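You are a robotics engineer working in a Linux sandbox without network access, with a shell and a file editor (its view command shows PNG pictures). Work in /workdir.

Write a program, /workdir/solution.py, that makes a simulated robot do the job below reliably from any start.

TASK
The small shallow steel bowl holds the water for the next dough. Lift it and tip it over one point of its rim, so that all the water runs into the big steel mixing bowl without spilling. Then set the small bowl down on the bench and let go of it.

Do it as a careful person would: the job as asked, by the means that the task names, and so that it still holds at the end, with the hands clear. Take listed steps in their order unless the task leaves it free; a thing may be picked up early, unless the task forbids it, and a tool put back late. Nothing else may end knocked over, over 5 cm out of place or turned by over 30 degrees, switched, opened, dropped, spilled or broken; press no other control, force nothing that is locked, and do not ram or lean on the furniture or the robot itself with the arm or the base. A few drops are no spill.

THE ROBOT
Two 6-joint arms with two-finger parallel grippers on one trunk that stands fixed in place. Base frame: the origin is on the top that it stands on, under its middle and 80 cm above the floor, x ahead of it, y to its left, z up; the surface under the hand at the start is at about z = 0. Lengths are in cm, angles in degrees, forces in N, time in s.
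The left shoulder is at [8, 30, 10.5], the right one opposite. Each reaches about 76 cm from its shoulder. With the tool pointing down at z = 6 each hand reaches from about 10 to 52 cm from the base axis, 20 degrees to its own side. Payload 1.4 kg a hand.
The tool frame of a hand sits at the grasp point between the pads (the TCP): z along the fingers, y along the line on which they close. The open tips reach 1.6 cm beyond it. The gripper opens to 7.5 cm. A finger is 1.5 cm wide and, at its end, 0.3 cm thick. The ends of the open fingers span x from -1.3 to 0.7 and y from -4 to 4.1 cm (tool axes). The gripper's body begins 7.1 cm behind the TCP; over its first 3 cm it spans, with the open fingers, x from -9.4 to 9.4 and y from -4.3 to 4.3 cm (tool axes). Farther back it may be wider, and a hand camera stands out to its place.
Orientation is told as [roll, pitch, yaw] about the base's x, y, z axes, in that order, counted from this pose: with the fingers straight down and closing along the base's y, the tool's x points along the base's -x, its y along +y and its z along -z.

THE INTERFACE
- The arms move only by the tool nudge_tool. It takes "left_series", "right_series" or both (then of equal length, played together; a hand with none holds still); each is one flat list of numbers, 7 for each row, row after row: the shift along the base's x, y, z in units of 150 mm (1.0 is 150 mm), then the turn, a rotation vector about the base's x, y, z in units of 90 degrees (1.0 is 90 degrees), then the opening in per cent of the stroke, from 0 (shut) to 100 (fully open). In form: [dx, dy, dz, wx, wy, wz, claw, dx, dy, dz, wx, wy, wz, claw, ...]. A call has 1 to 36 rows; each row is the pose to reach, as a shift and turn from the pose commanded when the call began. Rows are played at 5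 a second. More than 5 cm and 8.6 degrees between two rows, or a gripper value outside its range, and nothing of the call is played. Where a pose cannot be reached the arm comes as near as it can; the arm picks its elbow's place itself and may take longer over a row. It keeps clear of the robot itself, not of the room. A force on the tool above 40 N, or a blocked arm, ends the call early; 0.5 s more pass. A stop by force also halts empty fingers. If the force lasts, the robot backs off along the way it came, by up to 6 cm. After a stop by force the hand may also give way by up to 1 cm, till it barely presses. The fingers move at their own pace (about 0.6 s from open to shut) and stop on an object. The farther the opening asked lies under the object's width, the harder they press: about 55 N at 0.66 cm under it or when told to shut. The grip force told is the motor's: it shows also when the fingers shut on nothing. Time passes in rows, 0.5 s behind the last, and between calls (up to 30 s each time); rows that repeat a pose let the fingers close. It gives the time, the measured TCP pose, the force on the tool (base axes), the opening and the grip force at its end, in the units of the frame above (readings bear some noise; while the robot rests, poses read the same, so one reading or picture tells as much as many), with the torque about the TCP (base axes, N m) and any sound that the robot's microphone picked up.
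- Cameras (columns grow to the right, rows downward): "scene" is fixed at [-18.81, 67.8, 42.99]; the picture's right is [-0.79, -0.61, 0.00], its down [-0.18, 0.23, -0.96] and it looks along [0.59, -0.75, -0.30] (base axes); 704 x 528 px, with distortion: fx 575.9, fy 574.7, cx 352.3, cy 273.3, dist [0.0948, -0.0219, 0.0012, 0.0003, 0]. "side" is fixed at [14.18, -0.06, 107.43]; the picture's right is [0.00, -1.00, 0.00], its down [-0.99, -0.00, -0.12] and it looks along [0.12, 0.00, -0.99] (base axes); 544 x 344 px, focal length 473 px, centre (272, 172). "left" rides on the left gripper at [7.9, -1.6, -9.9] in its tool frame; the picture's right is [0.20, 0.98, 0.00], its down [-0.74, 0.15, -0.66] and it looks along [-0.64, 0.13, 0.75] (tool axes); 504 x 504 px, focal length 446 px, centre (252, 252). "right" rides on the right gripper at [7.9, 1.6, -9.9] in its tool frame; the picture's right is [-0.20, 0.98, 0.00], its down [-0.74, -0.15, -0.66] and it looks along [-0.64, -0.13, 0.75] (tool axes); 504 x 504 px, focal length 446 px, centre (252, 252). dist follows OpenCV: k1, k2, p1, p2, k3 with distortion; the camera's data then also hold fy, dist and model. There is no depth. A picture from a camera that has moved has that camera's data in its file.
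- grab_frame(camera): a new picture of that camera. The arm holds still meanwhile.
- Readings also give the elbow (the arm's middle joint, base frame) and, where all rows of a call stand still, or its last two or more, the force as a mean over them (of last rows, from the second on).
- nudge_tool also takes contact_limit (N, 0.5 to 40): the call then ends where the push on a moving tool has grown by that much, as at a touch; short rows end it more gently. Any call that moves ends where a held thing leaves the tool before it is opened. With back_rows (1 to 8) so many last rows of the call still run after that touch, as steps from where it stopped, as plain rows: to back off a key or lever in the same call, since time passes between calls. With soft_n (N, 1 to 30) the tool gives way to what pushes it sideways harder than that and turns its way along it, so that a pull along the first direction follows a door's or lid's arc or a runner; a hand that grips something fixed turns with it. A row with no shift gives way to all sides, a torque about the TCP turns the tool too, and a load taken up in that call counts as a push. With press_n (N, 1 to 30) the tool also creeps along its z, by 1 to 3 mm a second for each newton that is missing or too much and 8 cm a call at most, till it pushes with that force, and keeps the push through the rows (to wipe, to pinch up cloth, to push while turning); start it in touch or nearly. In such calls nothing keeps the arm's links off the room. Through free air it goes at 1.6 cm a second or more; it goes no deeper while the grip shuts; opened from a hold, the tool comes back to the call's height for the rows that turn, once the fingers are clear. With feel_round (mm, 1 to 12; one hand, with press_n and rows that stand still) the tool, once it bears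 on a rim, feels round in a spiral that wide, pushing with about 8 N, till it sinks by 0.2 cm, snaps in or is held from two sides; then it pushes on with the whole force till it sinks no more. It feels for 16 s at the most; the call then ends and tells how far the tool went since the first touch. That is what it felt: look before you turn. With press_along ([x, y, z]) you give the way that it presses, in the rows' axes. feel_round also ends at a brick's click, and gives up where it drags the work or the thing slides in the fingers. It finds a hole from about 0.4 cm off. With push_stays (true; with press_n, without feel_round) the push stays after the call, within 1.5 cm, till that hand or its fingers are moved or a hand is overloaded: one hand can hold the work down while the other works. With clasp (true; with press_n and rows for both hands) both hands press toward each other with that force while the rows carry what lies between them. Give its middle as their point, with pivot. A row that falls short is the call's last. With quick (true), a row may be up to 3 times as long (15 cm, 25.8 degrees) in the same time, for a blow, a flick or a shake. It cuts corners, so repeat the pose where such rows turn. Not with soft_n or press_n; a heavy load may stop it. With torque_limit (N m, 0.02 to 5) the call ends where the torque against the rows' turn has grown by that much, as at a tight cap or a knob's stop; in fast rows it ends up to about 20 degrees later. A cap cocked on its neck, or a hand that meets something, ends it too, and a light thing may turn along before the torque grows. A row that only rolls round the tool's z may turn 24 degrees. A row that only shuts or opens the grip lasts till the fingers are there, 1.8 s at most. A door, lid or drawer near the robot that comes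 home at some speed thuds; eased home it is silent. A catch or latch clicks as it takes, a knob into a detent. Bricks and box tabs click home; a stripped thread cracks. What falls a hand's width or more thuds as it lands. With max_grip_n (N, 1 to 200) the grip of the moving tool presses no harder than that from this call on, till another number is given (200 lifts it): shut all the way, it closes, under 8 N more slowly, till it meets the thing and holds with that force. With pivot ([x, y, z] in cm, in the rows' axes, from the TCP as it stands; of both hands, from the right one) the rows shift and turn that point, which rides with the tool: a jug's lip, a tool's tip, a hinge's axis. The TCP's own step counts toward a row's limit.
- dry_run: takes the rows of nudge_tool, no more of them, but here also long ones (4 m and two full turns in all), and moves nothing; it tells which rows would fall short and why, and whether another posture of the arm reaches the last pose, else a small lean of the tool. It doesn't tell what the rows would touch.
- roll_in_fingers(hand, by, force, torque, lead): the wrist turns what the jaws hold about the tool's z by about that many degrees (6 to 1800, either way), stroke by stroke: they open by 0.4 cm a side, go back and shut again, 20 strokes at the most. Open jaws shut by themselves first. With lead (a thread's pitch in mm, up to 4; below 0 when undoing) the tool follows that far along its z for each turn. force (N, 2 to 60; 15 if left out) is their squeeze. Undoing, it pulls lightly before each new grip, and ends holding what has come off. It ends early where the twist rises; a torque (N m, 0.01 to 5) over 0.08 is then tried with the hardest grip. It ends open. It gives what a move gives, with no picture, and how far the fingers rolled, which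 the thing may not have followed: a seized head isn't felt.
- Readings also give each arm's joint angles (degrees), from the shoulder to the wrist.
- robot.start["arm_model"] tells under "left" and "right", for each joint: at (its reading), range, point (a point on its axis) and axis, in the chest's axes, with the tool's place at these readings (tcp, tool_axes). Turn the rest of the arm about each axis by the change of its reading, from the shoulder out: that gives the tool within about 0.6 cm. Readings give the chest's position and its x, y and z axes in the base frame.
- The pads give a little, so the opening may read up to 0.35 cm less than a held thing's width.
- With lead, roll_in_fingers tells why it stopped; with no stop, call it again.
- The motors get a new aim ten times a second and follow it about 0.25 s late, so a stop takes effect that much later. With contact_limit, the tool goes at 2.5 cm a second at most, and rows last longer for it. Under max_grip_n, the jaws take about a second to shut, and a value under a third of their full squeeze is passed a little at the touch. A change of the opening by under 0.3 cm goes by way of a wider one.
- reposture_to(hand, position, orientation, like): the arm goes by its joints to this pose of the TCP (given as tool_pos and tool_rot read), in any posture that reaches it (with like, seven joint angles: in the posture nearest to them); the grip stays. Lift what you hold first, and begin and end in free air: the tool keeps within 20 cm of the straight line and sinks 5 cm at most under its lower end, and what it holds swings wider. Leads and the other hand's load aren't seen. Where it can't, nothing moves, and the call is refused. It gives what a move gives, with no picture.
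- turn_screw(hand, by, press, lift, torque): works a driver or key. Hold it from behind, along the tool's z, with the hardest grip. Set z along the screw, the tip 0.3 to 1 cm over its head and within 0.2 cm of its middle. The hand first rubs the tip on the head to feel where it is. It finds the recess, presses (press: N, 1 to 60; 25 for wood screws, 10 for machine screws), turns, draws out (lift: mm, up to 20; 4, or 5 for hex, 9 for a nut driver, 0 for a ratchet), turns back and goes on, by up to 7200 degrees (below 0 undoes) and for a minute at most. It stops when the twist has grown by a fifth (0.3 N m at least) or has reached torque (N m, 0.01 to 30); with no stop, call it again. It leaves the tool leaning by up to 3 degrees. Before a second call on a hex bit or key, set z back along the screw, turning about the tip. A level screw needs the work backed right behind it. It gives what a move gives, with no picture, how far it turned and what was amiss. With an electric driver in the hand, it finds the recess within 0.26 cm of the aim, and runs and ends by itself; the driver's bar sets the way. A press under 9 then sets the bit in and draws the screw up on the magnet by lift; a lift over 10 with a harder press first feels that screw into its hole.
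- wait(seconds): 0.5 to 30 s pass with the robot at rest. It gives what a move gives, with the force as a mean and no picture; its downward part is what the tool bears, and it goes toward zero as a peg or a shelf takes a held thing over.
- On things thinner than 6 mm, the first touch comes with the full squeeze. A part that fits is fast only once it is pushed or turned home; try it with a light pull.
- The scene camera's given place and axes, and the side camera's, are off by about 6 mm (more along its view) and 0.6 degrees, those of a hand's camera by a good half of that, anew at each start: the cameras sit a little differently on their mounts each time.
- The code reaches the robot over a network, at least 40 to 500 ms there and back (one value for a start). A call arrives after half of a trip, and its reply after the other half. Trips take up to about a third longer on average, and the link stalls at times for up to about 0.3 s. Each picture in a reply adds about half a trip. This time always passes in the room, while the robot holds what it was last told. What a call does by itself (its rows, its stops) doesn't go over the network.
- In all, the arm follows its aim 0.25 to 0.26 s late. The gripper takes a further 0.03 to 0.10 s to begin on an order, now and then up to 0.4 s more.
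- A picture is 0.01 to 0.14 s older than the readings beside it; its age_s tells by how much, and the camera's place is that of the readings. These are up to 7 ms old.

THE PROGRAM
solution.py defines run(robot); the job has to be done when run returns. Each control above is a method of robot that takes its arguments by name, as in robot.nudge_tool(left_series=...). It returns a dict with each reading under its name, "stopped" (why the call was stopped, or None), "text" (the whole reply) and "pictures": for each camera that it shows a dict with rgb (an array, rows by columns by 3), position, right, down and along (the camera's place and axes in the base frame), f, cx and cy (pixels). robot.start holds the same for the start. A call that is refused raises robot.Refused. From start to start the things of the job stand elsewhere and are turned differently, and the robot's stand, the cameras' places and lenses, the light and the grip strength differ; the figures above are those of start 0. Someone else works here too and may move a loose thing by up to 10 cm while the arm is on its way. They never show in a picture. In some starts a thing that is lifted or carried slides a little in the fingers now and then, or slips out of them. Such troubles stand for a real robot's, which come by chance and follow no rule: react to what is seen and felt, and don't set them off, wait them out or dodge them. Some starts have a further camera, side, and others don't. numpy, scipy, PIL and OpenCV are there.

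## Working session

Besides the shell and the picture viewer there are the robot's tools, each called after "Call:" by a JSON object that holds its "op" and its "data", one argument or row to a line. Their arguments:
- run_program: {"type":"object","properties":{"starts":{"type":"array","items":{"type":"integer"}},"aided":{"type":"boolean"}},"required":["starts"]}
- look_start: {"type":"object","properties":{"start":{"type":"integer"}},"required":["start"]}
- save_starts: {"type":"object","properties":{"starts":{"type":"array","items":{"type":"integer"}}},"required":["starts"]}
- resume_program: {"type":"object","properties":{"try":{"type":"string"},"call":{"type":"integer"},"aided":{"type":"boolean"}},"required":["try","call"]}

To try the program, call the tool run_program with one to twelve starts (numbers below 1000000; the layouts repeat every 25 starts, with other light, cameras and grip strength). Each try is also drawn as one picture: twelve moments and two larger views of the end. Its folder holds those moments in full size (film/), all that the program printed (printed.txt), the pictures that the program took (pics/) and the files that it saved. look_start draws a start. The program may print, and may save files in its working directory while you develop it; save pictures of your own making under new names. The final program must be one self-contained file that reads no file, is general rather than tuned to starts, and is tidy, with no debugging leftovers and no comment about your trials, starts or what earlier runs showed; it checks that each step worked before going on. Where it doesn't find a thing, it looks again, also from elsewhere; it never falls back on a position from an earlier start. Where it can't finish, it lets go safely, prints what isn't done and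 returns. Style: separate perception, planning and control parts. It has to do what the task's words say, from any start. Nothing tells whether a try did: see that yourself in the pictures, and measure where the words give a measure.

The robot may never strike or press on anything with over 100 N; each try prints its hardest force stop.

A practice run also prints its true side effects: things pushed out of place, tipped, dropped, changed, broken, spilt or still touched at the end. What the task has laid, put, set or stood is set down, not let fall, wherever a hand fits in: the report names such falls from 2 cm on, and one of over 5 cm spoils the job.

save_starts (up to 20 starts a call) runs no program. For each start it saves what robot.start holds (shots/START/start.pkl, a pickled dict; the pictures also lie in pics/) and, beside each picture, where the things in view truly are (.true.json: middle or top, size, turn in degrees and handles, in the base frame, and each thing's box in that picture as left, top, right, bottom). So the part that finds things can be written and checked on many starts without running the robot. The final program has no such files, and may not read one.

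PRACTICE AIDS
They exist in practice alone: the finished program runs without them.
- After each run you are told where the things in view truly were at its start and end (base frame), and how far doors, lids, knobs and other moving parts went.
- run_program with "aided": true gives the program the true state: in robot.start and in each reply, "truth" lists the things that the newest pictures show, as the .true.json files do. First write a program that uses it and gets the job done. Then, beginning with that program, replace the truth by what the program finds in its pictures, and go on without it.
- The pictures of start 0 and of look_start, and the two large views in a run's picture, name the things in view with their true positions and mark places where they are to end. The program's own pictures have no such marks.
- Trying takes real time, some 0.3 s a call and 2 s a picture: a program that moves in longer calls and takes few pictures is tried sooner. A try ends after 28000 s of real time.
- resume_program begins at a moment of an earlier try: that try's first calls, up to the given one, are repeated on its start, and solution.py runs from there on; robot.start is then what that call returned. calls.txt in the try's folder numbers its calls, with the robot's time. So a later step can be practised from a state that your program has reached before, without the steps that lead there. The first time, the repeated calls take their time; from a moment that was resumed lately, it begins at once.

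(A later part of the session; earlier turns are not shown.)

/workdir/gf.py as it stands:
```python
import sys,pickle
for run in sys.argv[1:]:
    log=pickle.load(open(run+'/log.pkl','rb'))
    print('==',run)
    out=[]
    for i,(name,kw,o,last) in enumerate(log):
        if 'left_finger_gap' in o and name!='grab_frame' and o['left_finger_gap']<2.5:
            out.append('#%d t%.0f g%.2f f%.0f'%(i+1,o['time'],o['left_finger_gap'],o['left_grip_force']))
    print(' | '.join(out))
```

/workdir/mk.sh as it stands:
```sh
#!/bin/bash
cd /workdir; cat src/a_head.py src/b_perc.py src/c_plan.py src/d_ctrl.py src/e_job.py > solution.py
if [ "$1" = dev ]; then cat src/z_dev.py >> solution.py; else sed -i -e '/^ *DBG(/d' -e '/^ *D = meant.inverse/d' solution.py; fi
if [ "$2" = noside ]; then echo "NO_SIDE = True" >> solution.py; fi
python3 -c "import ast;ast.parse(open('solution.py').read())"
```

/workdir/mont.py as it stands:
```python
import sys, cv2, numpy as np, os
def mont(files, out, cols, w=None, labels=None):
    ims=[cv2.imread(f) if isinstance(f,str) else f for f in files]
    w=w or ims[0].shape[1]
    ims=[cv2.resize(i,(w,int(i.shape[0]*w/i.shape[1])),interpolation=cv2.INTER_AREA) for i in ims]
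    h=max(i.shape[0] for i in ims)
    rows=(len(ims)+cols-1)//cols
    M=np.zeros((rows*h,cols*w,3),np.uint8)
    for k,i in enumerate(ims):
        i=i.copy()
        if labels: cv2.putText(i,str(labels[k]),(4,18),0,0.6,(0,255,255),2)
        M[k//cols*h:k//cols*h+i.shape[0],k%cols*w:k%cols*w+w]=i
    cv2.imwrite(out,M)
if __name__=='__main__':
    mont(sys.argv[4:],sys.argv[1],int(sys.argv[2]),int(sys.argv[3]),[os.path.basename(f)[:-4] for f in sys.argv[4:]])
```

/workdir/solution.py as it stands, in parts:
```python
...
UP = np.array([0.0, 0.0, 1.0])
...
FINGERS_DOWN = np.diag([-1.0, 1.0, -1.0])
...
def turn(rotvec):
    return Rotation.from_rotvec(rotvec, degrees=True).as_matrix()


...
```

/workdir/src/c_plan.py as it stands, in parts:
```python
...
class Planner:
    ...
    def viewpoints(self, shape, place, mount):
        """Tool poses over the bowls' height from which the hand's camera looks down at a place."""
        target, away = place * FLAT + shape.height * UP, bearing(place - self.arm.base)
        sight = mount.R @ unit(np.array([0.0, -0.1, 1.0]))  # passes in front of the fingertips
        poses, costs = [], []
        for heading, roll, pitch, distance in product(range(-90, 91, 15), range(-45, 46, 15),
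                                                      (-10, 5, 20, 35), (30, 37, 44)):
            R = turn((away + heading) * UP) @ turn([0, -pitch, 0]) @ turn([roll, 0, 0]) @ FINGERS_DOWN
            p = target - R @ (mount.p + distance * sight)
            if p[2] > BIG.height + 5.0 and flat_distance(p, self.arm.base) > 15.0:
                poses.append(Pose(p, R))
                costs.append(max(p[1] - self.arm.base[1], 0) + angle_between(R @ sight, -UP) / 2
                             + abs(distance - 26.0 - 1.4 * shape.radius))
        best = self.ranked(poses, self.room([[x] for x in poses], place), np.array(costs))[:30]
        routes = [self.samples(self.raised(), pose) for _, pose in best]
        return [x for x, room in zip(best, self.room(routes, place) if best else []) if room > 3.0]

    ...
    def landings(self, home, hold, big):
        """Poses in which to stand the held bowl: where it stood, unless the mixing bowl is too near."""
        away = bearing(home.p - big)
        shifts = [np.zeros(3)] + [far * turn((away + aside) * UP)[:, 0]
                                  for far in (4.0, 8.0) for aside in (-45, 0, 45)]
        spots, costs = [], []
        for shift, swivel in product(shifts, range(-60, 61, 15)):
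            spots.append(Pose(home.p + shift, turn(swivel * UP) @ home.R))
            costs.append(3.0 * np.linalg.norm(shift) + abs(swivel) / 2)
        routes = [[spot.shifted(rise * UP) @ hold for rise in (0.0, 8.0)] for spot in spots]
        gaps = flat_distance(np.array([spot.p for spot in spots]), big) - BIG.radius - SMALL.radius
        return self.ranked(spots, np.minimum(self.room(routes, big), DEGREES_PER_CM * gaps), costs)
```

View /workdir/v/a.png

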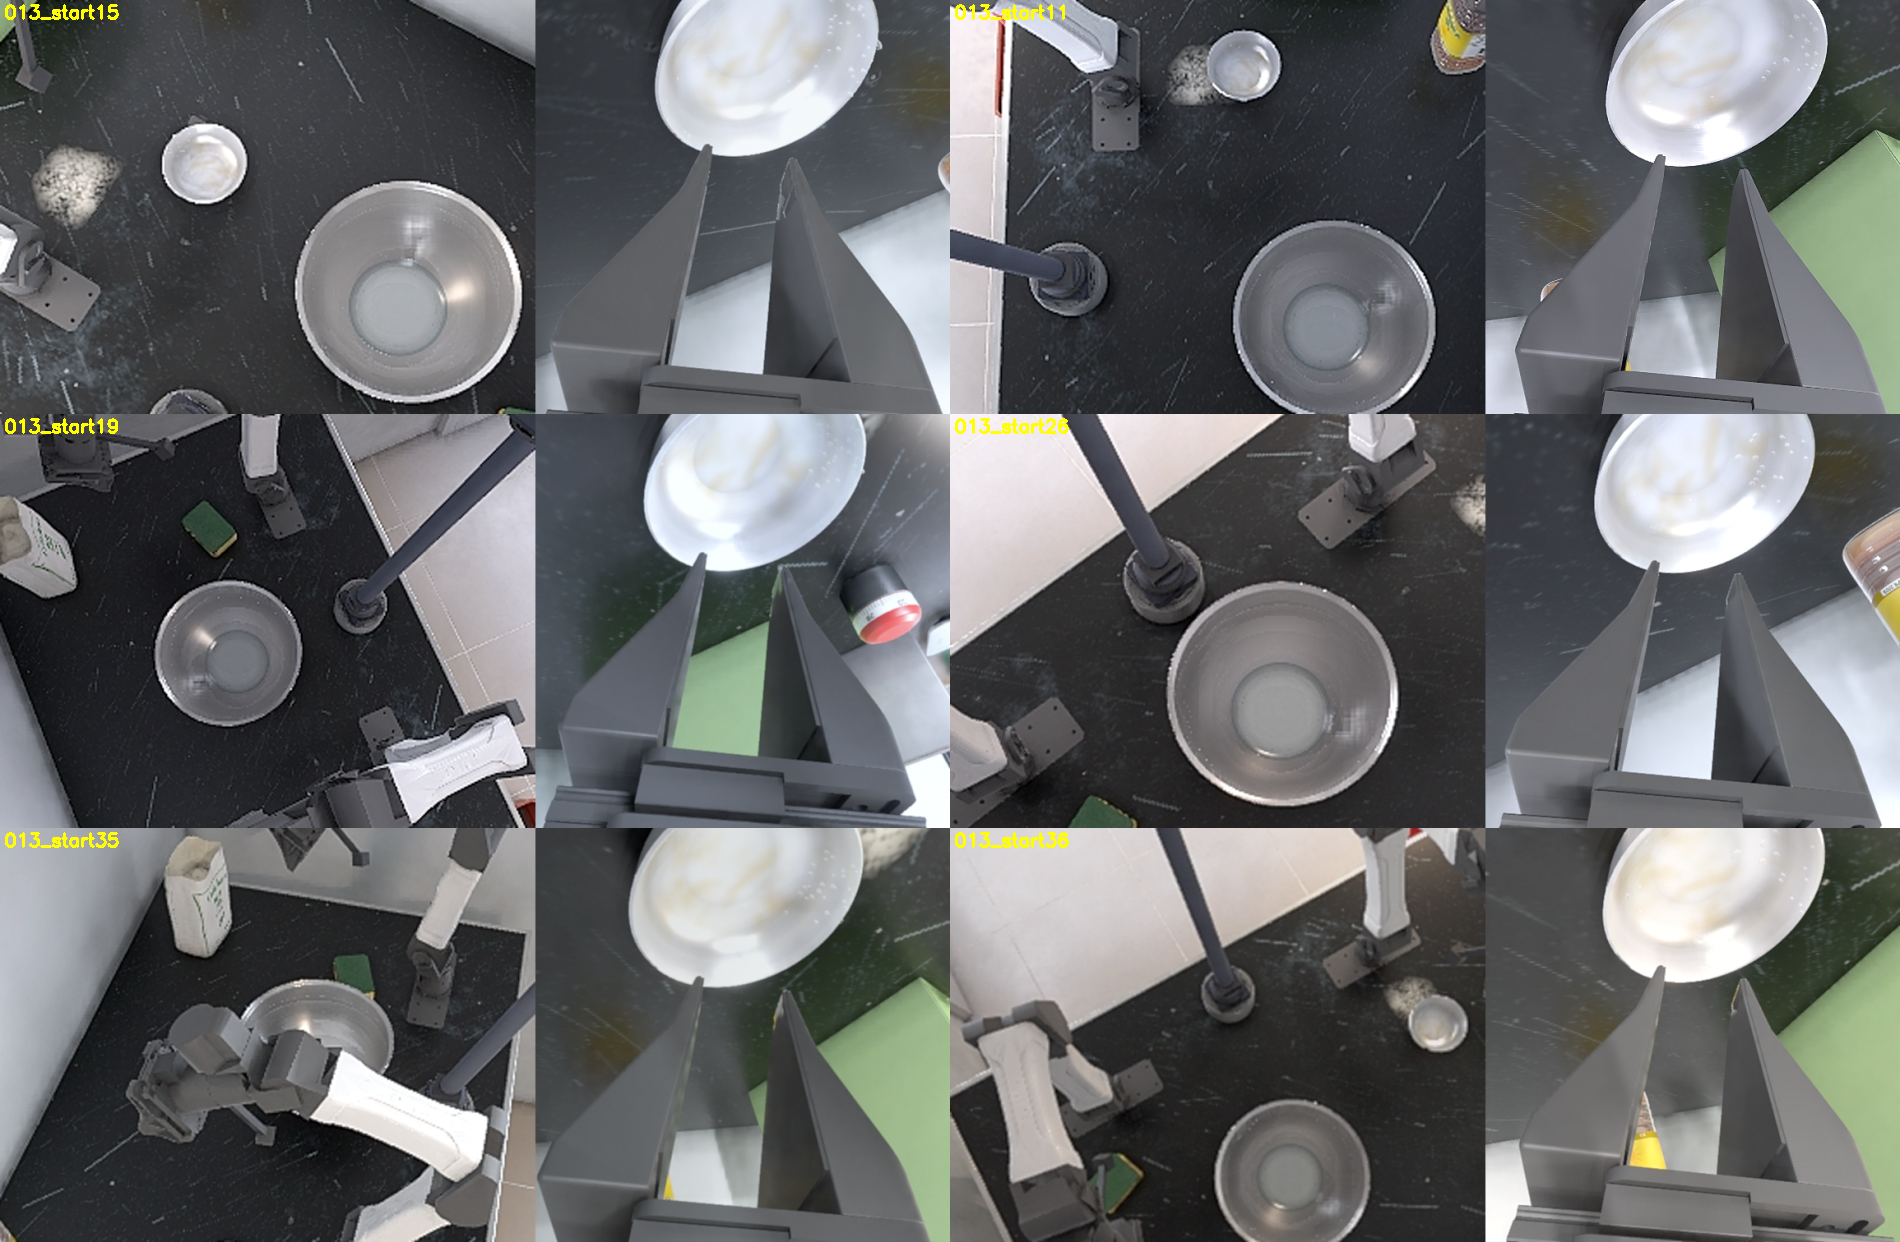

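```bash
cd /workdir; cp -r src src_v4; python3 - <<'E'
import re
p='src/c_plan.py'; s=open(p).read()
s=s.replace("""            R = turn((away + heading) * UP) @ turn([0, -pitch, 0]) @ turn([roll, 0, 0]) @ FINGERS_DOWN
""","""            R = turn((away + heading) * UP) @ turn([0, -pitch, 0]) @ turn([roll, 0, 0])
            R = R @ FINGERS_DOWN
""")
s=s.replace('''"""Poses in which to stand the held bowl: where it stood, unless the mixing bowl is too near."""''','''"""Poses for standing the held bowl: where it stood, unless the mixing bowl is too near."""''')
open(p,'w').write(s)
E
./mk.sh; awk 'length>100{print FILENAME": "FNR": "length}' solution.py; python3 -m pyflakes solution.py 2>&1 | head; python3 -m pycodestyle --max-line-length=100 solution.py 2>&1 | head; wc solution.py; ./mk.sh dev
for r in 010_start11 011_start11 011_start19 011_start15 013_start35; do grep -h "left the tool" runs/$r/dbg.txt | head -1 | cut -c1-110; done
```

```text
python3.13: No module named pyflakes
python3.13: No module named pycodestyle
 1077  5968 49436 solution.py
      [33 t80] [24.19, 30.82, 9.06] gap 0.0 F [-0.4, 0.3, -1.5] stopped in row 12 (left hand): the held thing grep: runs/010_start11/dbg.txt: No such file or directory
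grep: runs/011_start11/dbg.txt: No such file or directory
grep: runs/011_start19/dbg.txt: No such file or directory
grep: runs/011_start15/dbg.txt: No such file or directory
```

Call:
{"op": "run_program", "data": {
  "starts": [40,42,43,44,45,46,47,48,49,50,51,52],
  "aided": true
}}

```text
start 40: the program ran to its end; ended at 181 s after 89 calls; force stops 0; side effects: none; picture: runs/014_start40/film.png
truly, at the start (base frame, cm): small steel bowl middle [29.7, 16.9, 2.1], turned 134.0 degrees; steel mixing bowl middle [27.0, -14.2, 6.3], turned -93.0 degrees; open bag of flour middle [53.0, -43.0, 9.4], turned -98.0 degrees; sunflower oil bottle middle [59.0, 35.0, 13.7], turned -80.0 degrees; sponge middle [21.0, -37.0, 1.6]; lid middle [59.0, 35.0, 26.8], turned -80.0 degrees; bread bags box middle [41.0, 62.0, 12.0], turned -94.0 degrees; dial middle [19.0, 55.0, 4.8], turned to 0.0 degrees (shut 0.0, open 355.0)
truly, at the end (base frame, cm): small steel bowl middle [27.5, 22.6, 2.1], turned 64.0 degrees; steel mixing bowl middle [27.0, -14.2, 6.3], turned -93.0 degrees; sponge middle [21.0, -37.0, 1.6]; lid middle [59.0, 35.0, 26.8], turned -80.0 degrees; open bag of flour middle [53.0, -43.0, 9.4], turned -98.0 degrees; sunflower oil bottle middle [59.0, 35.0, 13.7], turned -80.0 degrees; bread bags box middle [41.0, 62.0, 12.0], turned -94.0 degrees; dial middle [19.0, 55.0, 4.8], turned to 0.0 degrees (shut 0.0, open 355.0); kitchen timer middle [19.0, 55.0, 1.7], turned -90.0 degrees
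truly, parts that move: dial turns from 0 (shut) to 355 (open) degrees: 0 at the start, 0 to 0 on the way, 0 at the end
Trouble: the small bowl has slid too far down the fingers.
Trouble: the left arm was stopped (stopped in row 8 (left hand): the held thing left the tool; the commanded pose is now the measured one).
Trouble: the small bowl is no longer where it was seen.
Done: poured, set down and let go.

start 42: the program ran to its end; ended at 89 s after 38 calls; force stops 0; side effects: none; picture: runs/014_start42/film.png
truly, at the start (base frame, cm): small steel bowl middle [35.3, 27.7, 2.1], turned 51.0 degrees; steel mixing bowl middle [31.5, -1.1, 6.3], turned 107.0 degrees; open bag of flour middle [53.0, -33.0, 9.4], turned -98.0 degrees; sponge middle [21.0, -27.0, 1.6]; sunflower oil bottle middle [59.0, 45.0, 13.7], turned -80.0 degrees; lid middle [59.0, 45.0, 26.8], turned -80.0 degrees; dial middle [19.0, 65.0, 4.8], turned to 0.0 degrees (shut 0.0, open 355.0); bread bags box middle [41.0, 72.0, 12.0], turned -94.0 degrees; kitchen timer middle [19.0, 65.0, 1.7], turned -90.0 degrees
truly, at the end (base frame, cm): small steel bowl middle [35.6, 27.7, 2.1], turned 50.0 degrees; steel mixing bowl middle [31.5, -1.1, 6.3], turned 107.0 degrees; open bag of flour middle [53.0, -33.0, 9.4], turned -98.0 degrees; sponge middle [21.0, -27.0, 1.6]; lid middle [59.0, 45.0, 26.8], turned -80.0 degrees; sunflower oil bottle middle [59.0, 45.0, 13.7], turned -80.0 degrees
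truly, parts that move: dial turns from 0 (shut) to 355 (open) degrees: 0 at the start, 0 to 0 on the way, 0 at the end
Done: poured, set down and let go.

start 43: the program ran to its end; ended at 83 s after 38 calls; force stops 0; side effects: none; picture: runs/014_start43/film.png
truly, at the start (base frame, cm): small steel bowl middle [21.9, 25.9, 2.1], turned -4.0 degrees; steel mixing bowl middle [23.9, -5.4, 6.3], turned 91.0 degrees; open bag of flour middle [53.0, -33.0, 9.4], turned -98.0 degrees; sponge middle [21.0, -27.0, 1.6]; sunflower oil bottle middle [59.0, 45.0, 13.7], turned -80.0 degrees; dial middle [19.0, 65.0, 4.8], turned to 0.0 degrees (shut 0.0, open 355.0); bread bags box middle [41.0, 72.0, 12.0], turned -94.0 degrees; kitchen timer middle [19.0, 65.0, 1.7], turned -90.0 degrees
truly, at the end (base frame, cm): small steel bowl middle [22.0, 26.0, 2.1], turned -6.0 degrees; steel mixing bowl middle [23.9, -5.4, 6.3], turned 91.0 degrees; open bag of flour middle [53.0, -33.0, 9.4], turned -98.0 degrees; sponge middle [21.0, -27.0, 1.6]
truly, parts that move: dial turns from 0 (shut) to 355 (open) degrees: 0 at the start, 0 to 0 on the way, 0 at the end
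Done: poured, set down and let go.

start 44: the program ran to its end; ended at 97 s after 40 calls; force stops 0; side effects: none; picture: runs/014_start44/film.png
truly, at the start (base frame, cm): small steel bowl middle [24.0, 41.6, 2.1], turned -148.0 degrees; steel mixing bowl middle [26.6, 0.0, 6.3], turned -62.0 degrees; dial middle [19.0, 65.0, 4.8], turned to 0.0 degrees (shut 0.0, open 355.0); kitchen timer middle [19.0, 65.0, 1.7], turned -90.0 degrees; open bag of flour middle [53.0, -33.0, 9.4], turned -98.0 degrees; sponge middle [21.0, -27.0, 1.6]; bread bags box middle [41.0, 72.0, 12.0], turned -94.0 degrees; sunflower oil bottle middle [59.0, 45.0, 13.7], turned -80.0 degrees
truly, at the end (base frame, cm): small steel bowl middle [24.1, 41.9, 2.1], turned -152.0 degrees; steel mixing bowl middle [26.6, 0.0, 6.3], turned -62.0 degrees; open bag of flour middle [53.0, -33.0, 9.4], turned -98.0 degrees; sponge middle [21.0, -27.0, 1.6]; lid middle [59.0, 45.0, 26.8], turned -80.0 degrees; sunflower oil bottle middle [59.0, 45.0, 13.7], turned -80.0 degrees
truly, parts that move: dial turns from 0 (shut) to 355 (open) degrees: 0 at the start, 0 to 0 on the way, 0 at the end
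Done: poured, set down and let go.

start 45: the program ran to its end; ended at 82 s after 40 calls; force stops 0; side effects: none; picture: runs/014_start45/film.png
truly, at the start (base frame, cm): small steel bowl middle [25.7, 23.3, 2.1], turned -26.0 degrees; steel mixing bowl middle [32.6, -1.7, 6.3], turned 89.0 degrees; sunflower oil bottle middle [59.0, 40.0, 13.7], turned -80.0 degrees; open bag of flour middle [53.0, -38.0, 9.4], turned -98.0 degrees; sponge middle [21.0, -32.0, 1.6]; lid middle [59.0, 40.0, 26.8], turned -80.0 degrees; bread bags box middle [41.0, 67.0, 12.0], turned -94.0 degrees; dial middle [19.0, 60.0, 4.8], turned to 0.0 degrees (shut 0.0, open 355.0); kitchen timer middle [19.0, 60.0, 1.7], turned -90.0 degrees
truly, at the end (base frame, cm): small steel bowl middle [26.0, 23.0, 2.1], turned -12.0 degrees; steel mixing bowl middle [32.6, -1.7, 6.3], turned 89.0 degrees; sponge middle [21.0, -32.0, 1.6]; open bag of flour middle [53.0, -38.0, 9.4], turned -98.0 degrees; lid middle [59.0, 40.0, 26.8], turned -80.0 degrees; sunflower oil bottle middle [59.0, 40.0, 13.7], turned -80.0 degrees; bread bags box middle [41.0, 67.0, 12.0], turned -94.0 degrees
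truly, parts that move: dial turns from 0 (shut) to 355 (open) degrees: 0 at the start, 0 to 0 on the way, 0 at the end
Done: poured, set down and let go.

start 46: the program ran to its end; ended at 83 s after 40 calls; force stops 0; side effects: none; picture: runs/014_start46/film.png
truly, at the start (base frame, cm): small steel bowl middle [24.3, 28.3, 2.1], turned -178.0 degrees; steel mixing bowl middle [23.0, -9.1, 6.3], turned -171.0 degrees; sunflower oil bottle middle [59.0, 30.0, 13.7], turned -80.0 degrees; open bag of flour middle [53.0, -48.0, 9.4], turned -98.0 degrees; lid middle [59.0, 30.0, 26.8], turned -80.0 degrees; sponge middle [21.0, -42.0, 1.6]; bread bags box middle [41.0, 57.0, 12.0], turned -94.0 degrees; dial middle [19.0, 50.0, 4.8], turned to 0.0 degrees (shut 0.0, open 355.0); kitchen timer middle [19.0, 50.0, 1.7], turned -90.0 degrees
truly, at the end (base frame, cm): small steel bowl middle [24.7, 28.5, 2.1], turned -172.0 degrees; steel mixing bowl middle [23.0, -9.1, 6.3], turned -171.0 degrees; sponge middle [21.0, -42.0, 1.6]; lid middle [59.0, 30.0, 26.8], turned -80.0 degrees; open bag of flour middle [53.0, -48.0, 9.4], turned -98.0 degrees; sunflower oil bottle middle [59.0, 30.0, 13.7], turned -80.0 degrees; bread bags box middle [41.0, 57.0, 12.0], turned -94.0 degrees; dial middle [19.0, 50.0, 4.8], turned to 0.0 degrees (shut 0.0, open 355.0); kitchen timer middle [19.0, 50.0, 1.7], turned -90.0 degrees
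truly, parts that move: dial turns from 0 (shut) to 355 (open) degrees: 0 at the start, 0 to 0 on the way, 0 at the end
Done: poured, set down and let go.

start 47: the program ran to its end; ended at 78 s after 38 calls; force stops 0; side effects: none; picture: runs/014_start47/film.png
truly, at the start (base frame, cm): small steel bowl middle [34.7, 34.5, 2.1], turned -166.0 degrees; steel mixing bowl middle [29.3, -0.8, 6.3], turned 138.0 degrees; open bag of flour middle [53.0, -33.0, 9.4], turned -98.0 degrees; sponge middle [21.0, -27.0, 1.6]; sunflower oil bottle middle [59.0, 45.0, 13.7], turned -80.0 degrees; lid middle [59.0, 45.0, 26.8], turned -80.0 degrees; dial middle [19.0, 65.0, 4.8], turned to 0.0 degrees (shut 0.0, open 355.0); bread bags box middle [41.0, 72.0, 12.0], turned -94.0 degrees; kitchen timer middle [19.0, 65.0, 1.7], turned -90.0 degrees
truly, at the end (base frame, cm): small steel bowl middle [35.0, 34.8, 2.1], turned -172.0 degrees; steel mixing bowl middle [29.3, -0.8, 6.3], turned 138.0 degrees; open bag of flour middle [53.0, -33.0, 9.4], turned -98.0 degrees; sponge middle [21.0, -27.0, 1.6]; lid middle [59.0, 45.0, 26.8], turned -80.0 degrees; sunflower oil bottle middle [59.0, 45.0, 13.7], turned -80.0 degrees
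truly, parts that move: dial turns from 0 (shut) to 355 (open) degrees: 0 at the start, 0 to 0 on the way, 0 at the end
Done: poured, set down and let go.

start 48: the program ran to its end; ended at 78 s after 38 calls; force stops 0; side effects: none; picture: runs/014_start48/film.png
truly, at the start (base frame, cm): small steel bowl middle [37.0, 39.0, 2.1], turned 100.0 degrees; steel mixing bowl middle [25.1, -3.0, 6.3], turned -154.0 degrees; open bag of flour middle [53.0, -33.0, 9.4], turned -98.0 degrees; sponge middle [21.0, -27.0, 1.6]; sunflower oil bottle middle [59.0, 45.0, 13.7], turned -80.0 degrees; dial middle [19.0, 65.0, 4.8], turned to 0.0 degrees (shut 0.0, open 355.0); bread bags box middle [41.0, 72.0, 12.0], turned -94.0 degrees; kitchen timer middle [19.0, 65.0, 1.7], turned -90.0 degrees
truly, at the end (base frame, cm): small steel bowl middle [37.5, 39.2, 2.1], turned 102.0 degrees; steel mixing bowl middle [25.1, -3.0, 6.3], turned -154.0 degrees; open bag of flour middle [53.0, -33.0, 9.4], turned -98.0 degrees; sponge middle [21.0, -27.0, 1.6]; sunflower oil bottle middle [59.0, 45.0, 13.7], turned -80.0 degrees
truly, parts that move: dial turns from 0 (shut) to 355 (open) degrees: 0 at the start, 0 to 0 on the way, 0 at the end
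Done: poured, set down and let go.

start 49: the program ran to its end; ended at 92 s after 39 calls; force stops 0; side effects: none; picture: runs/014_start49/film.png
truly, at the start (base frame, cm): small steel bowl middle [27.4, 24.3, 2.1], turned -25.0 degrees; steel mixing bowl middle [34.3, -2.4, 6.3], turned 86.0 degrees; sunflower oil bottle middle [54.0, 35.0, 13.7], turned -80.0 degrees; open bag of flour middle [48.0, -43.0, 9.4], turned -98.0 degrees; lid middle [54.0, 35.0, 26.8], turned -80.0 degrees; sponge middle [16.0, -37.0, 1.6]; bread bags box middle [36.0, 62.0, 12.0], turned -94.0 degrees
truly, at the end (base frame, cm): small steel bowl middle [27.6, 24.0, 2.1], turned -28.0 degrees; steel mixing bowl middle [34.3, -2.4, 6.3], turned 86.0 degrees; lid middle [54.0, 35.0, 26.8], turned -80.0 degrees; open bag of flour middle [48.0, -43.0, 9.4], turned -98.0 degrees; sponge middle [16.0, -37.0, 1.6]; sunflower oil bottle middle [54.0, 35.0, 13.7], turned -80.0 degrees; bread bags box middle [36.0, 62.0, 12.0], turned -94.0 degrees
truly, parts that move: dial turns from 0 (shut) to 355 (open) degrees: 0 at the start, 0 to 0 on the way, 0 at the end
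Done: poured, set down and let go.

start 50: the program ran to its end; ended at 82 s after 38 calls; force stops 0; side effects: none; picture: runs/014_start50/film.png
truly, at the start (base frame, cm): small steel bowl middle [25.1, 23.5, 2.1], turned 38.0 degrees; steel mixing bowl middle [36.7, -7.1, 6.3], turned -143.0 degrees; open bag of flour middle [53.0, -43.0, 9.4], turned -98.0 degrees; sunflower oil bottle middle [59.0, 35.0, 13.7], turned -80.0 degrees; sponge middle [21.0, -37.0, 1.6]; lid middle [59.0, 35.0, 26.8], turned -80.0 degrees; bread bags box middle [41.0, 62.0, 12.0], turned -94.0 degrees; dial middle [19.0, 55.0, 4.8], turned to 0.0 degrees (shut 0.0, open 355.0); kitchen timer middle [19.0, 55.0, 1.7], turned -90.0 degrees
truly, at the end (base frame, cm): small steel bowl middle [25.1, 23.5, 2.1], turned 34.0 degrees; steel mixing bowl middle [36.7, -7.1, 6.3], turned -143.0 degrees; sponge middle [21.0, -37.0, 1.6]; open bag of flour middle [53.0, -43.0, 9.4], turned -98.0 degrees; lid middle [59.0, 35.0, 26.8], turned -80.0 degrees; sunflower oil bottle middle [59.0, 35.0, 13.7], turned -80.0 degrees; bread bags box middle [41.0, 62.0, 12.0], turned -94.0 degrees; dial middle [19.0, 55.0, 4.8], turned to 0.0 degrees (shut 0.0, open 355.0)
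truly, parts that move: dial turns from 0 (shut) to 355 (open) degrees: 0 at the start, 0 to 0 on the way, 0 at the end
Done: poured, set down and let go.

start 51: the program ran to its end; ended at 92 s after 44 calls; force stops 0; side effects: none; picture: runs/014_start51/film.png
truly, at the start (base frame, cm): small steel bowl middle [38.3, 33.4, 2.1], turned 146.0 degrees; steel mixing bowl middle [22.6, 1.0, 6.3], turned -72.0 degrees; open bag of flour middle [53.0, -33.0, 9.4], turned -98.0 degrees; sponge middle [21.0, -27.0, 1.6]; sunflower oil bottle middle [59.0, 45.0, 13.7], turned -80.0 degrees; lid middle [59.0, 45.0, 26.8], turned -80.0 degrees; dial middle [19.0, 65.0, 4.8], turned to 0.0 degrees (shut 0.0, open 355.0); bread bags box middle [41.0, 72.0, 12.0], turned -94.0 degrees; kitchen timer middle [19.0, 65.0, 1.7], turned -90.0 degrees
truly, at the end (base frame, cm): small steel bowl middle [38.7, 33.7, 2.1], turned 151.0 degrees; steel mixing bowl middle [22.6, 1.0, 6.3], turned -72.0 degrees; open bag of flour middle [53.0, -33.0, 9.4], turned -98.0 degrees; sponge middle [21.0, -27.0, 1.6]; lid middle [59.0, 45.0, 26.8], turned -80.0 degrees; sunflower oil bottle middle [59.0, 45.0, 13.7], turned -80.0 degrees
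truly, parts that move: dial turns from 0 (shut) to 355 (open) degrees: 0 at the start, 0 to 0 on the way, 0 at the end
Done: poured, set down and let go.

start 52: the program ran to its end; ended at 93 s after 42 calls; force stops 0; side effects: none; picture: runs/014_start52/film.png
truly, at the start (base frame, cm): small steel bowl middle [20.3, 18.5, 2.1], turned -14.0 degrees; steel mixing bowl middle [31.0, -15.2, 6.3], turned 160.0 degrees; sunflower oil bottle middle [59.0, 30.0, 13.7], turned -80.0 degrees; open bag of flour middle [53.0, -48.0, 9.4], turned -98.0 degrees; lid middle [59.0, 30.0, 26.8], turned -80.0 degrees; sponge middle [21.0, -42.0, 1.6]; bread bags box middle [41.0, 57.0, 12.0], turned -94.0 degrees; dial middle [19.0, 50.0, 4.8], turned to 0.0 degrees (shut 0.0, open 355.0); kitchen timer middle [19.0, 50.0, 1.7], turned -90.0 degrees
truly, at the end (base frame, cm): small steel bowl middle [20.7, 18.5, 2.1], turned -20.0 degrees; steel mixing bowl middle [31.0, -15.2, 6.3], turned 160.0 degrees; sponge middle [21.0, -42.0, 1.6]; lid middle [59.0, 30.0, 26.8], turned -80.0 degrees; open bag of flour middle [53.0, -48.0, 9.4], turned -98.0 degrees; sunflower oil bottle middle [59.0, 30.0, 13.7], turned -80.0 degrees; bread bags box middle [41.0, 57.0, 12.0], turned -94.0 degrees; dial middle [19.0, 50.0, 4.8], turned to 0.0 degrees (shut 0.0, open 355.0)
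truly, parts that move: dial turns from 0 (shut) to 355 (open) degrees: 0 at the start, 0 to 0 on the way, 0 at the end
Done: poured, set down and let go.
```

```bash
cd /workdir; python3 sm.py runs/014_start40 runs/014_start44 runs/014_start45 runs/014_start46 runs/014_start51 runs/014_start52| cut -c1-1200; python3 gf.py runs/014_start40; grep -h "left the tool" runs/014_start40/dbg.txt runs/010_start11/printed.txt runs/011_start1[159]/printed.txt | grep '\[' | cut -c1-110
```

```text
== runs/014_start40
sursidmix:1.00(-0.1,0.4) sursidsma:1.00(0.2,0.1) G(-1,30) stasmabow:0.80(-0.0,-1.8) nea:0.67 nea:0.56 [#16 t31 g0.45 s0.55 dn-0.1 pv-1 sg2 T2] [#18 t34 g0.28 s0.47 dn0.4 pv4 sg2 T7] [#21 t39 g0.24 s0.54 dn0.9 pv8 sg1 T5] 
 Trouble: the small bowl has slid too far down the fingers. @39
 [#23 t44 g0.19 s0.64 dn1.9 pv8 sg-1 T4] [#25 t47 g0.19 s0.7 dn1.9 pv8 sg-1 T0] sursidmix:1.00(-0.1,0.4) sursidsma:1.00(0.1,0.1) G(-1,30) stasmabow:0.91(-0.1,-1.3) nea:0.68 nea:0.55 nea:0.55 [#43 t85 g0.43 s0.56 dn-0.2 pv-1 sg1 T1] [#45 t88 g0.43 s0.51 dn-0.2 pv-1 sg1 T2] [#48 t93 g0.26 s0.52 dn-0.1 pv1 sg0 T1] sursidmix:0.87(-0.1,0.4) [#52 t103 g0.25 s0.55 dn0.0 pv1 sg2 T98] [#55 t112 g0.22 s0.56 dn1.1 pv4 sg1 T4] 
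 !56 stopped in row 8 (left hand): the held thing left the tool; the commanded pose is now the measured one ['heard
 
 Trouble: the left arm was stopped (stopped in row 8 (left hand): the held thing left the tool; the commanded pose is now the measured one). @115
 sursidmix:1.00(-0.1,0.4) sursidsma:1.00(0.2,0.1) G(-1,30) stasmabow:0.82(-0.2,-1.3) nea:0.04 
 Trouble: the small bowl is no longer where it was seen. @133
 sursidmix:1.00(-0.1,0.4) sursidsma:1.00(0.2,0.2) G(-1,30) stasmabow:0.71(-0.5,-1.4) nea:0.66 nea:0.53 [#79 t163 g0.44 s0.53 dn-0.2 pv-1 sg1 T0] [#81 t166 g0.44 s0.54 dn-0.2 pv-1 sg0 T0] stasmabow:0.74(-0.2,-1.2) 
 Done: poured, set down and let go. @181

== runs/014_start44
sursidmix:1.00(-0.2,-0.1) sursidsma:0.91(-0.1,-0.3) G(-1,30) stasmabow:0.72(-0.5,-0.2) nea:0.71 nea:0.56 nea:0.57 [#18 t41 g0.49 s0.59 dn-0.1 pv-0 sg2 T2] [#20 t44 g0.49 s0.57 dn-0.1 pv-0 sg2 T2] [#23 t52 g0.47 s0.47 dn-0.1 pv3 sg3 T4] sursidmix:0.87(-0.2,-0.1) [#27 t64 g0.4 s0.55 dn-0.0 pv3 sg3 T98] [#30 t75 g0.4 s0.58 dn-0.0 pv3 sg3 T2] [#32 t79 g0.39 s0.61 dn0.0 pv4 sg3 T1] stasmabow:0.76(0.0,-0.1) 
 Done: poured, set down and let go. @96

== runs/014_start45
sursidmix:1.00(0.2,0.1) sursidsma:1.00(0.0,-0.2) G(1,30) stasmabow:0.72(0.2,-0.2) nea:0.57 nea:0.56 nea:0.56 [#18 t35 g0.42 s0.56 dn0.0 pv0 sg1 T1] [#20 t38 g0.42 s0.51 dn0.0 pv0 sg1 T2] [#23 t43 g0.41 s0.56 dn0.1 pv-1 sg2 T2] sursidmix:0.95(0.2,0.1) [#27 t53 g0.25 s0.48 dn-0.2 pv-1 sg1 T104] [#30 t62 g0.23 s0.48 dn0.2 pv-8 sg1 T7] [#32 t65 g0.23 s0.55 dn0.1 pv-8 sg1 T1] stasmabow:0.70(0.1,-0.0) 
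 Done: poured, set down and let go. @82

== runs/014_start46
sursidmix:1.00(-0.4,-0.1) sursidsma:1.00(-0.4,-0.6) G(-1,30) stasmabow:0.92(0.3,1.1) nea:0.70 nea:0.58 nea:0.59 [#18 t33 g0.43 s0.56 dn-0.0 pv-2 sg1 T2] [#20 t37 g0.31 s0.49 dn0.0 pv1 sg-0 T4] [#23 t43 g0.27 s0.57 dn0.7 pv5 sg1 T6] sursidmix:0.94(-0.4,-0.1) [#27 t54 g0.22 s0.63 dn0.7 pv4 sg1 T96] [#30 t63 g0.22 s0.65 dn0.7 pv5 sg1 T4] [#32 t67 g0.22 s0.65 dn0.6 pv4 sg1 T0] stasmabow:0.80(0.4,0.8) 
 Done: poured, set down and let go. @82

== runs/014_start51
sursidmix:1.00(-0.6,0.7) sursidsma:0.98(-1.0,0.1) G(1,30) stasmabow:0.68(0.5,0.0) nea:0.52 nea:0.55 nea:0.52 [#18 t37 g0.32 s0.47 dn-0.1 pv1 sg-1 T1] [#20 t41 g0.31 s0.43 dn-0.1 pv1 sg0 T2] 
 not in reach Pour(spot=array([20.68,  0.94,  0.  ]), heading=np.float64(59.41971492217407), swivel=np.float64(-90.0), lip_side=np.float64(-0.0)) @41
 
 not in reach Pour(spot=array([20.53,  1.3 ,  0.  ]), heading=np.float64(44.41971492217407), swivel=np.float64(-90.0), lip_side=np.float64(-0.0)) @41
 
 not in reach Pour(spot=array([20.5 ,  1.43,  0.  ]), heading=np.float64(29.419714922174073), swivel=np.float64(-60.0), lip_side=np.float64(-0.0)) @41
 
 not in reach Pour(spot=array([20.48,  1.69,  0.  ]), heading=np.float64(29.419714922174073), swivel=np.float64(-90.0), lip_side=np.float64(-0.0)) @41
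 [#27 t49 g0.26 s0.51 dn0.1 pv-2 sg2 T1] sursidmix:0.90(-0.6,0.7) [#31 t61 g0.22 s0.52 dn-0.0 pv-2 sg1 T99] [#34 t71 g0.21 s0.49 dn0.1 pv-7 sg1 T3] [#36 t74 g0.21 s0.54 dn0.1 pv-7 sg1 T1] stasmabow:0.69(0.3,0.2) 
 Done: poured, set down and let go. @91

== runs/014_start52
sursidmix:1.00(-0.4,0.5) sursidsma:0.89(-0.5,0.3) G(-1,30) stasmabow:0.71(-0.2,1.2) nea:0.63 nea:0.54 nea:0.54 [#19 t46 g0.35 s0.53 dn0.3 pv2 sg4 T4] [#21 t49 g0.35 s0.52 dn0.3 pv2 sg4 T2] 
 not in reach Pour(spot=array([ 31.9 , -14.02,   0.  ]), heading=np.float64(-181.19971251040076), swivel=np.float64(30.0), lip_side=np.float64(20.0)) @49
 [#25 t54 g0.35 s0.49 dn0.1 pv2 sg2 T4] sursidmix:0.68(-0.4,0.5) [#29 t64 g0.29 s0.53 dn0.3 pv2 sg3 T96] [#32 t73 g0.22 s0.49 dn0.0 pv3 sg2 T3] [#34 t76 g0.22 s0.55 dn0.2 pv5 sg3 T1] stasmabow:0.75(0.2,1.0) 
 Done: poured, set down and let go. @92

== runs/014_start40
#14 t28 g0.45 f53 | #15 t31 g0.45 f53 | #17 t34 g0.28 f53 | #20 t39 g0.24 f53 | #22 t44 g0.19 f53 | #24 t47 g0.19 f53 | #26 t50 g0.20 f53 | #41 t82 g0.43 f53 | #42 t85 g0.43 f53 | #44 t88 g0.43 f54 | #47 t93 g0.26 f53 | #50 t102 g0.25 f53 | #51 t103 g0.25 f53 | #53 t108 g0.22 f53 | #54 t112 g0.22 f53 | #56 t115 g0.00 f41 | #77 t161 g0.44 f53 | #78 t163 g0.44 f54 | #80 t166 g0.44 f52 | #82 t169 g0.44 f52
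      [56 t115] [25.15, 12.75, 8.63] gap 0.0 F [0.0, 0.1, -0.5] stopped in row 8 (left hand): the held thing l
      [30 t72] [26.62, 26.89, 20.05] gap 0.0 F [0.7, 0.1, -0.3] stopped in row 18 (left hand): the held thing 
      [32 t74] [26.97, 26.79, 6.23] gap 0.02 F [0.3, 0.1, -0.6] stopped in row 1 (left hand): the held thing l
      [33 t72] [27.2, 37.91, 6.36] gap 0.0 F [-0.1, -0.1, -1.4] stopped in row 1 (left hand): the held thing l
```

View /workdir/runs/014_start40/film.png

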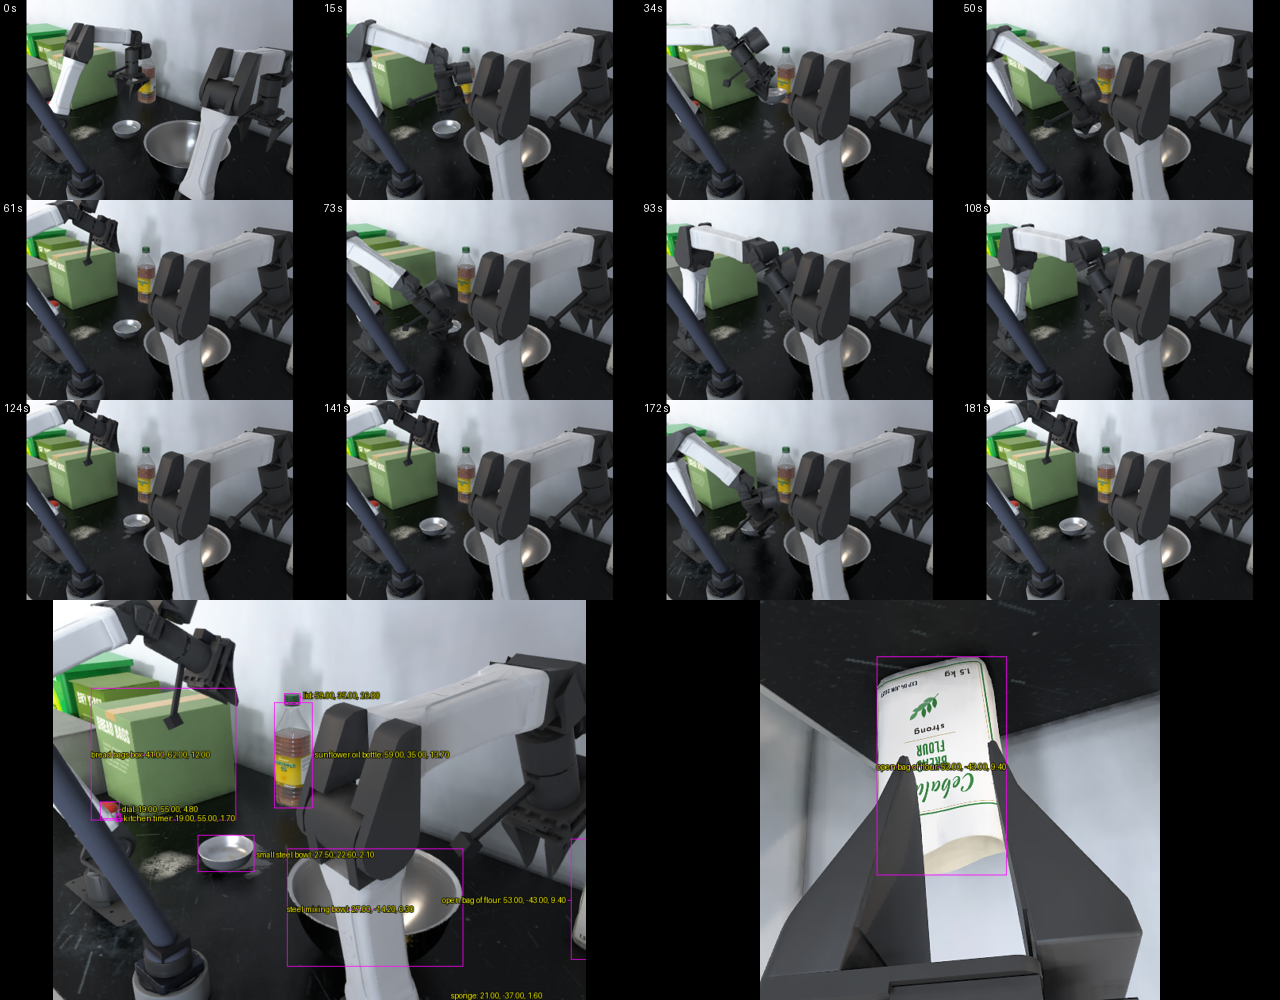

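```bash
cd /workdir; ls runs/014_start40/pics/*.png | tr '\n' ' '; ls runs/014_start40/film; python3 - <<'E'
import cv2,glob,numpy as np
fs=sorted(glob.glob('runs/014_start40/pics/*_side.png'))
ims=[]
for f in [fs[1],fs[3],fs[5],fs[-1]]:
    a=cv2.imread(f)[40:200,130:330]; a=cv2.resize(a,None,fx=3.2,fy=3.2,interpolation=cv2.INTER_CUBIC)
    a=(255*(a/255.)**0.6).astype(np.uint8); cv2.putText(a,f[-12:],(5,15),0,0.5,(0,255,255)); ims.append(a)
cv2.imwrite('v/a.png',np.vstack([np.hstack(ims[:2]),np.hstack(ims[2:])]))
E
```

```text
runs/014_start40/pics/000_left.png runs/014_start40/pics/000_right.png runs/014_start40/pics/000_scene.png runs/014_start40/pics/000_side.png runs/014_start40/pics/006_left.png runs/014_start40/pics/007_side.png runs/014_start40/pics/008_side.png runs/014_start40/pics/011_left.png runs/014_start40/pics/013_left.png runs/014_start40/pics/016_left.png runs/014_start40/pics/020_left.png runs/014_start40/pics/023_left.png runs/014_start40/pics/026_left.png runs/014_start40/pics/029_left.png runs/014_start40/pics/031_left.png runs/014_start40/pics/040_side.png runs/014_start40/pics/041_side.png runs/014_start40/pics/044_left.png runs/014_start40/pics/046_left.png runs/014_start40/pics/049_left.png runs/014_start40/pics/051_left.png runs/014_start40/pics/055_left.png runs/014_start40/pics/058_left.png runs/014_start40/pics/061_left.png runs/014_start40/pics/063_side.png runs/014_start40/pics/067_left.png runs/014_start40/pics/071_left.png runs/014_start40/pics/078_side.png runs/014_start40/pics/079_side.png runs/014_start40/pics/081_left.png runs/014_start40/pics/084_left.png runs/014_start40/pics/089_side.png runs/014_start40/pics/090_side.png runs/014_start40/pics/092_left.png runs/014_start40/pics/095_left.png runs/014_start40/pics/097_left.png runs/014_start40/pics/101_left.png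 runs/014_start40/pics/103_left.png runs/014_start40/pics/109_left.png runs/014_start40/pics/111_side.png runs/014_start40/pics/112_scene.png 00_0s.png
01_15s.png
02_34s.png
03_50s.png
04_61s.png
05_73s.png
06_93s.png
07_108s.png
08_124s.png
09_141s.png
10_172s.png
11_181s.png
```

View /workdir/v/a.png

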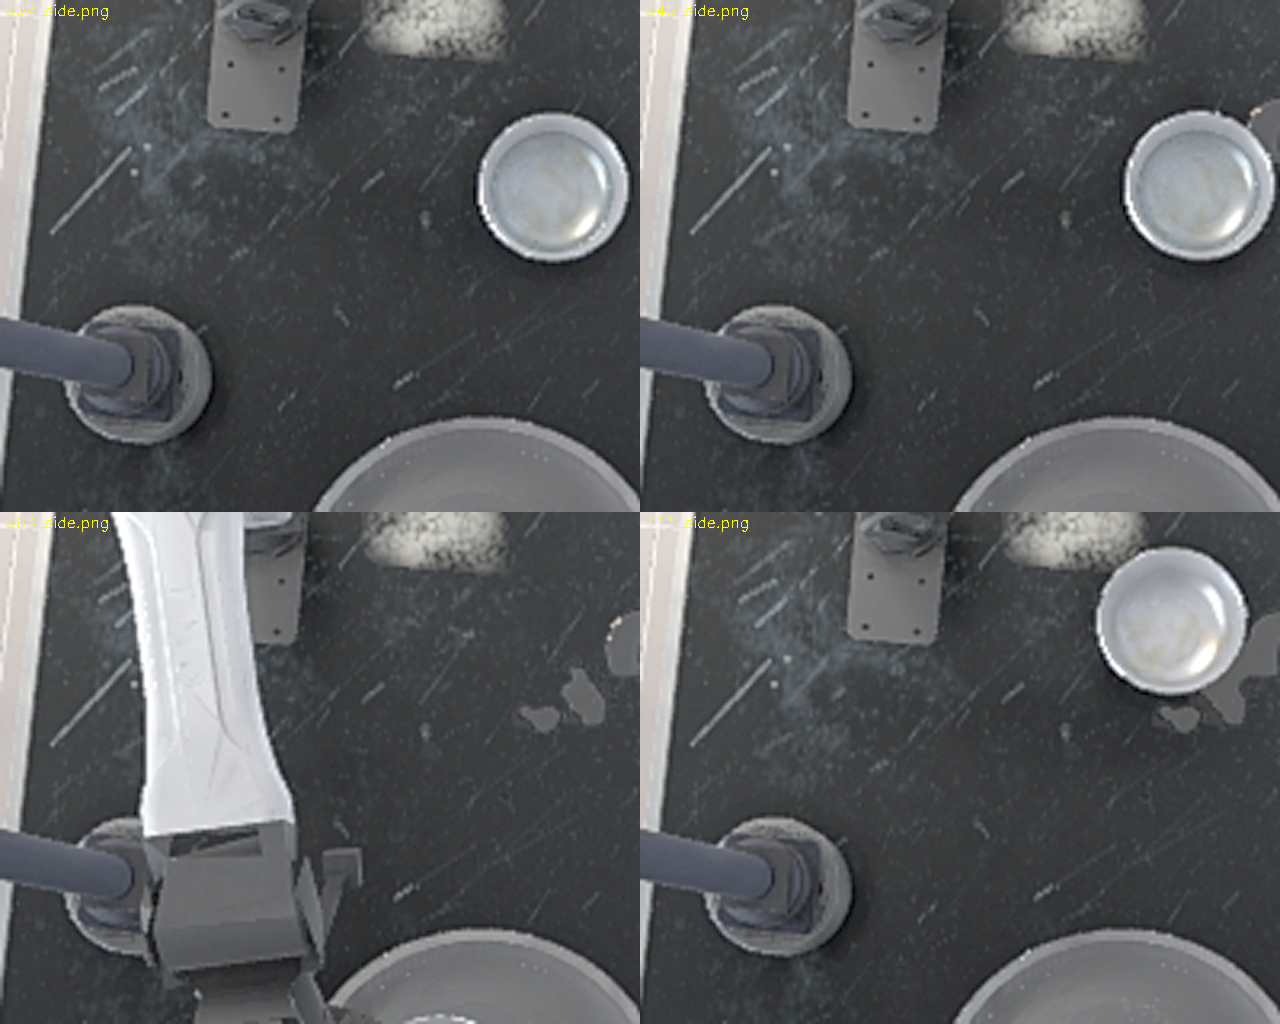

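```bash
cd /workdir; cat > pud.py <<'E'
import sys,glob,cv2,numpy as np,os
from mont import mont
# difference between an early and the last overhead picture
ims=[];lab=[]
for run in sys.argv[1:]:
    side=sorted(glob.glob(run+'/pics/*_side.png'))
    f0=side[1] if len(side)>2 else side[0]
    a=cv2.GaussianBlur(cv2.imread(f0).astype(np.float32),(0,0),0.8).mean(2);b=cv2.GaussianBlur(cv2.imread(side[-1]).astype(np.float32),(0,0),0.8).mean(2)
    g=np.median(b/np.maximum(a,1))
    d=np.clip(100+6*(b-g*a),0,255)
    im=np.dstack([d*0.75+0.25*b,d*0.75+0.25*b,d]).astype(np.uint8)[0:300,70:470]
    ims.append(im);lab.append(os.path.basename(run))
mont(ims,'v/a.png',4,400,labels=lab)
E
python3 pud.py runs/014_*
```

```text
(no output)
```

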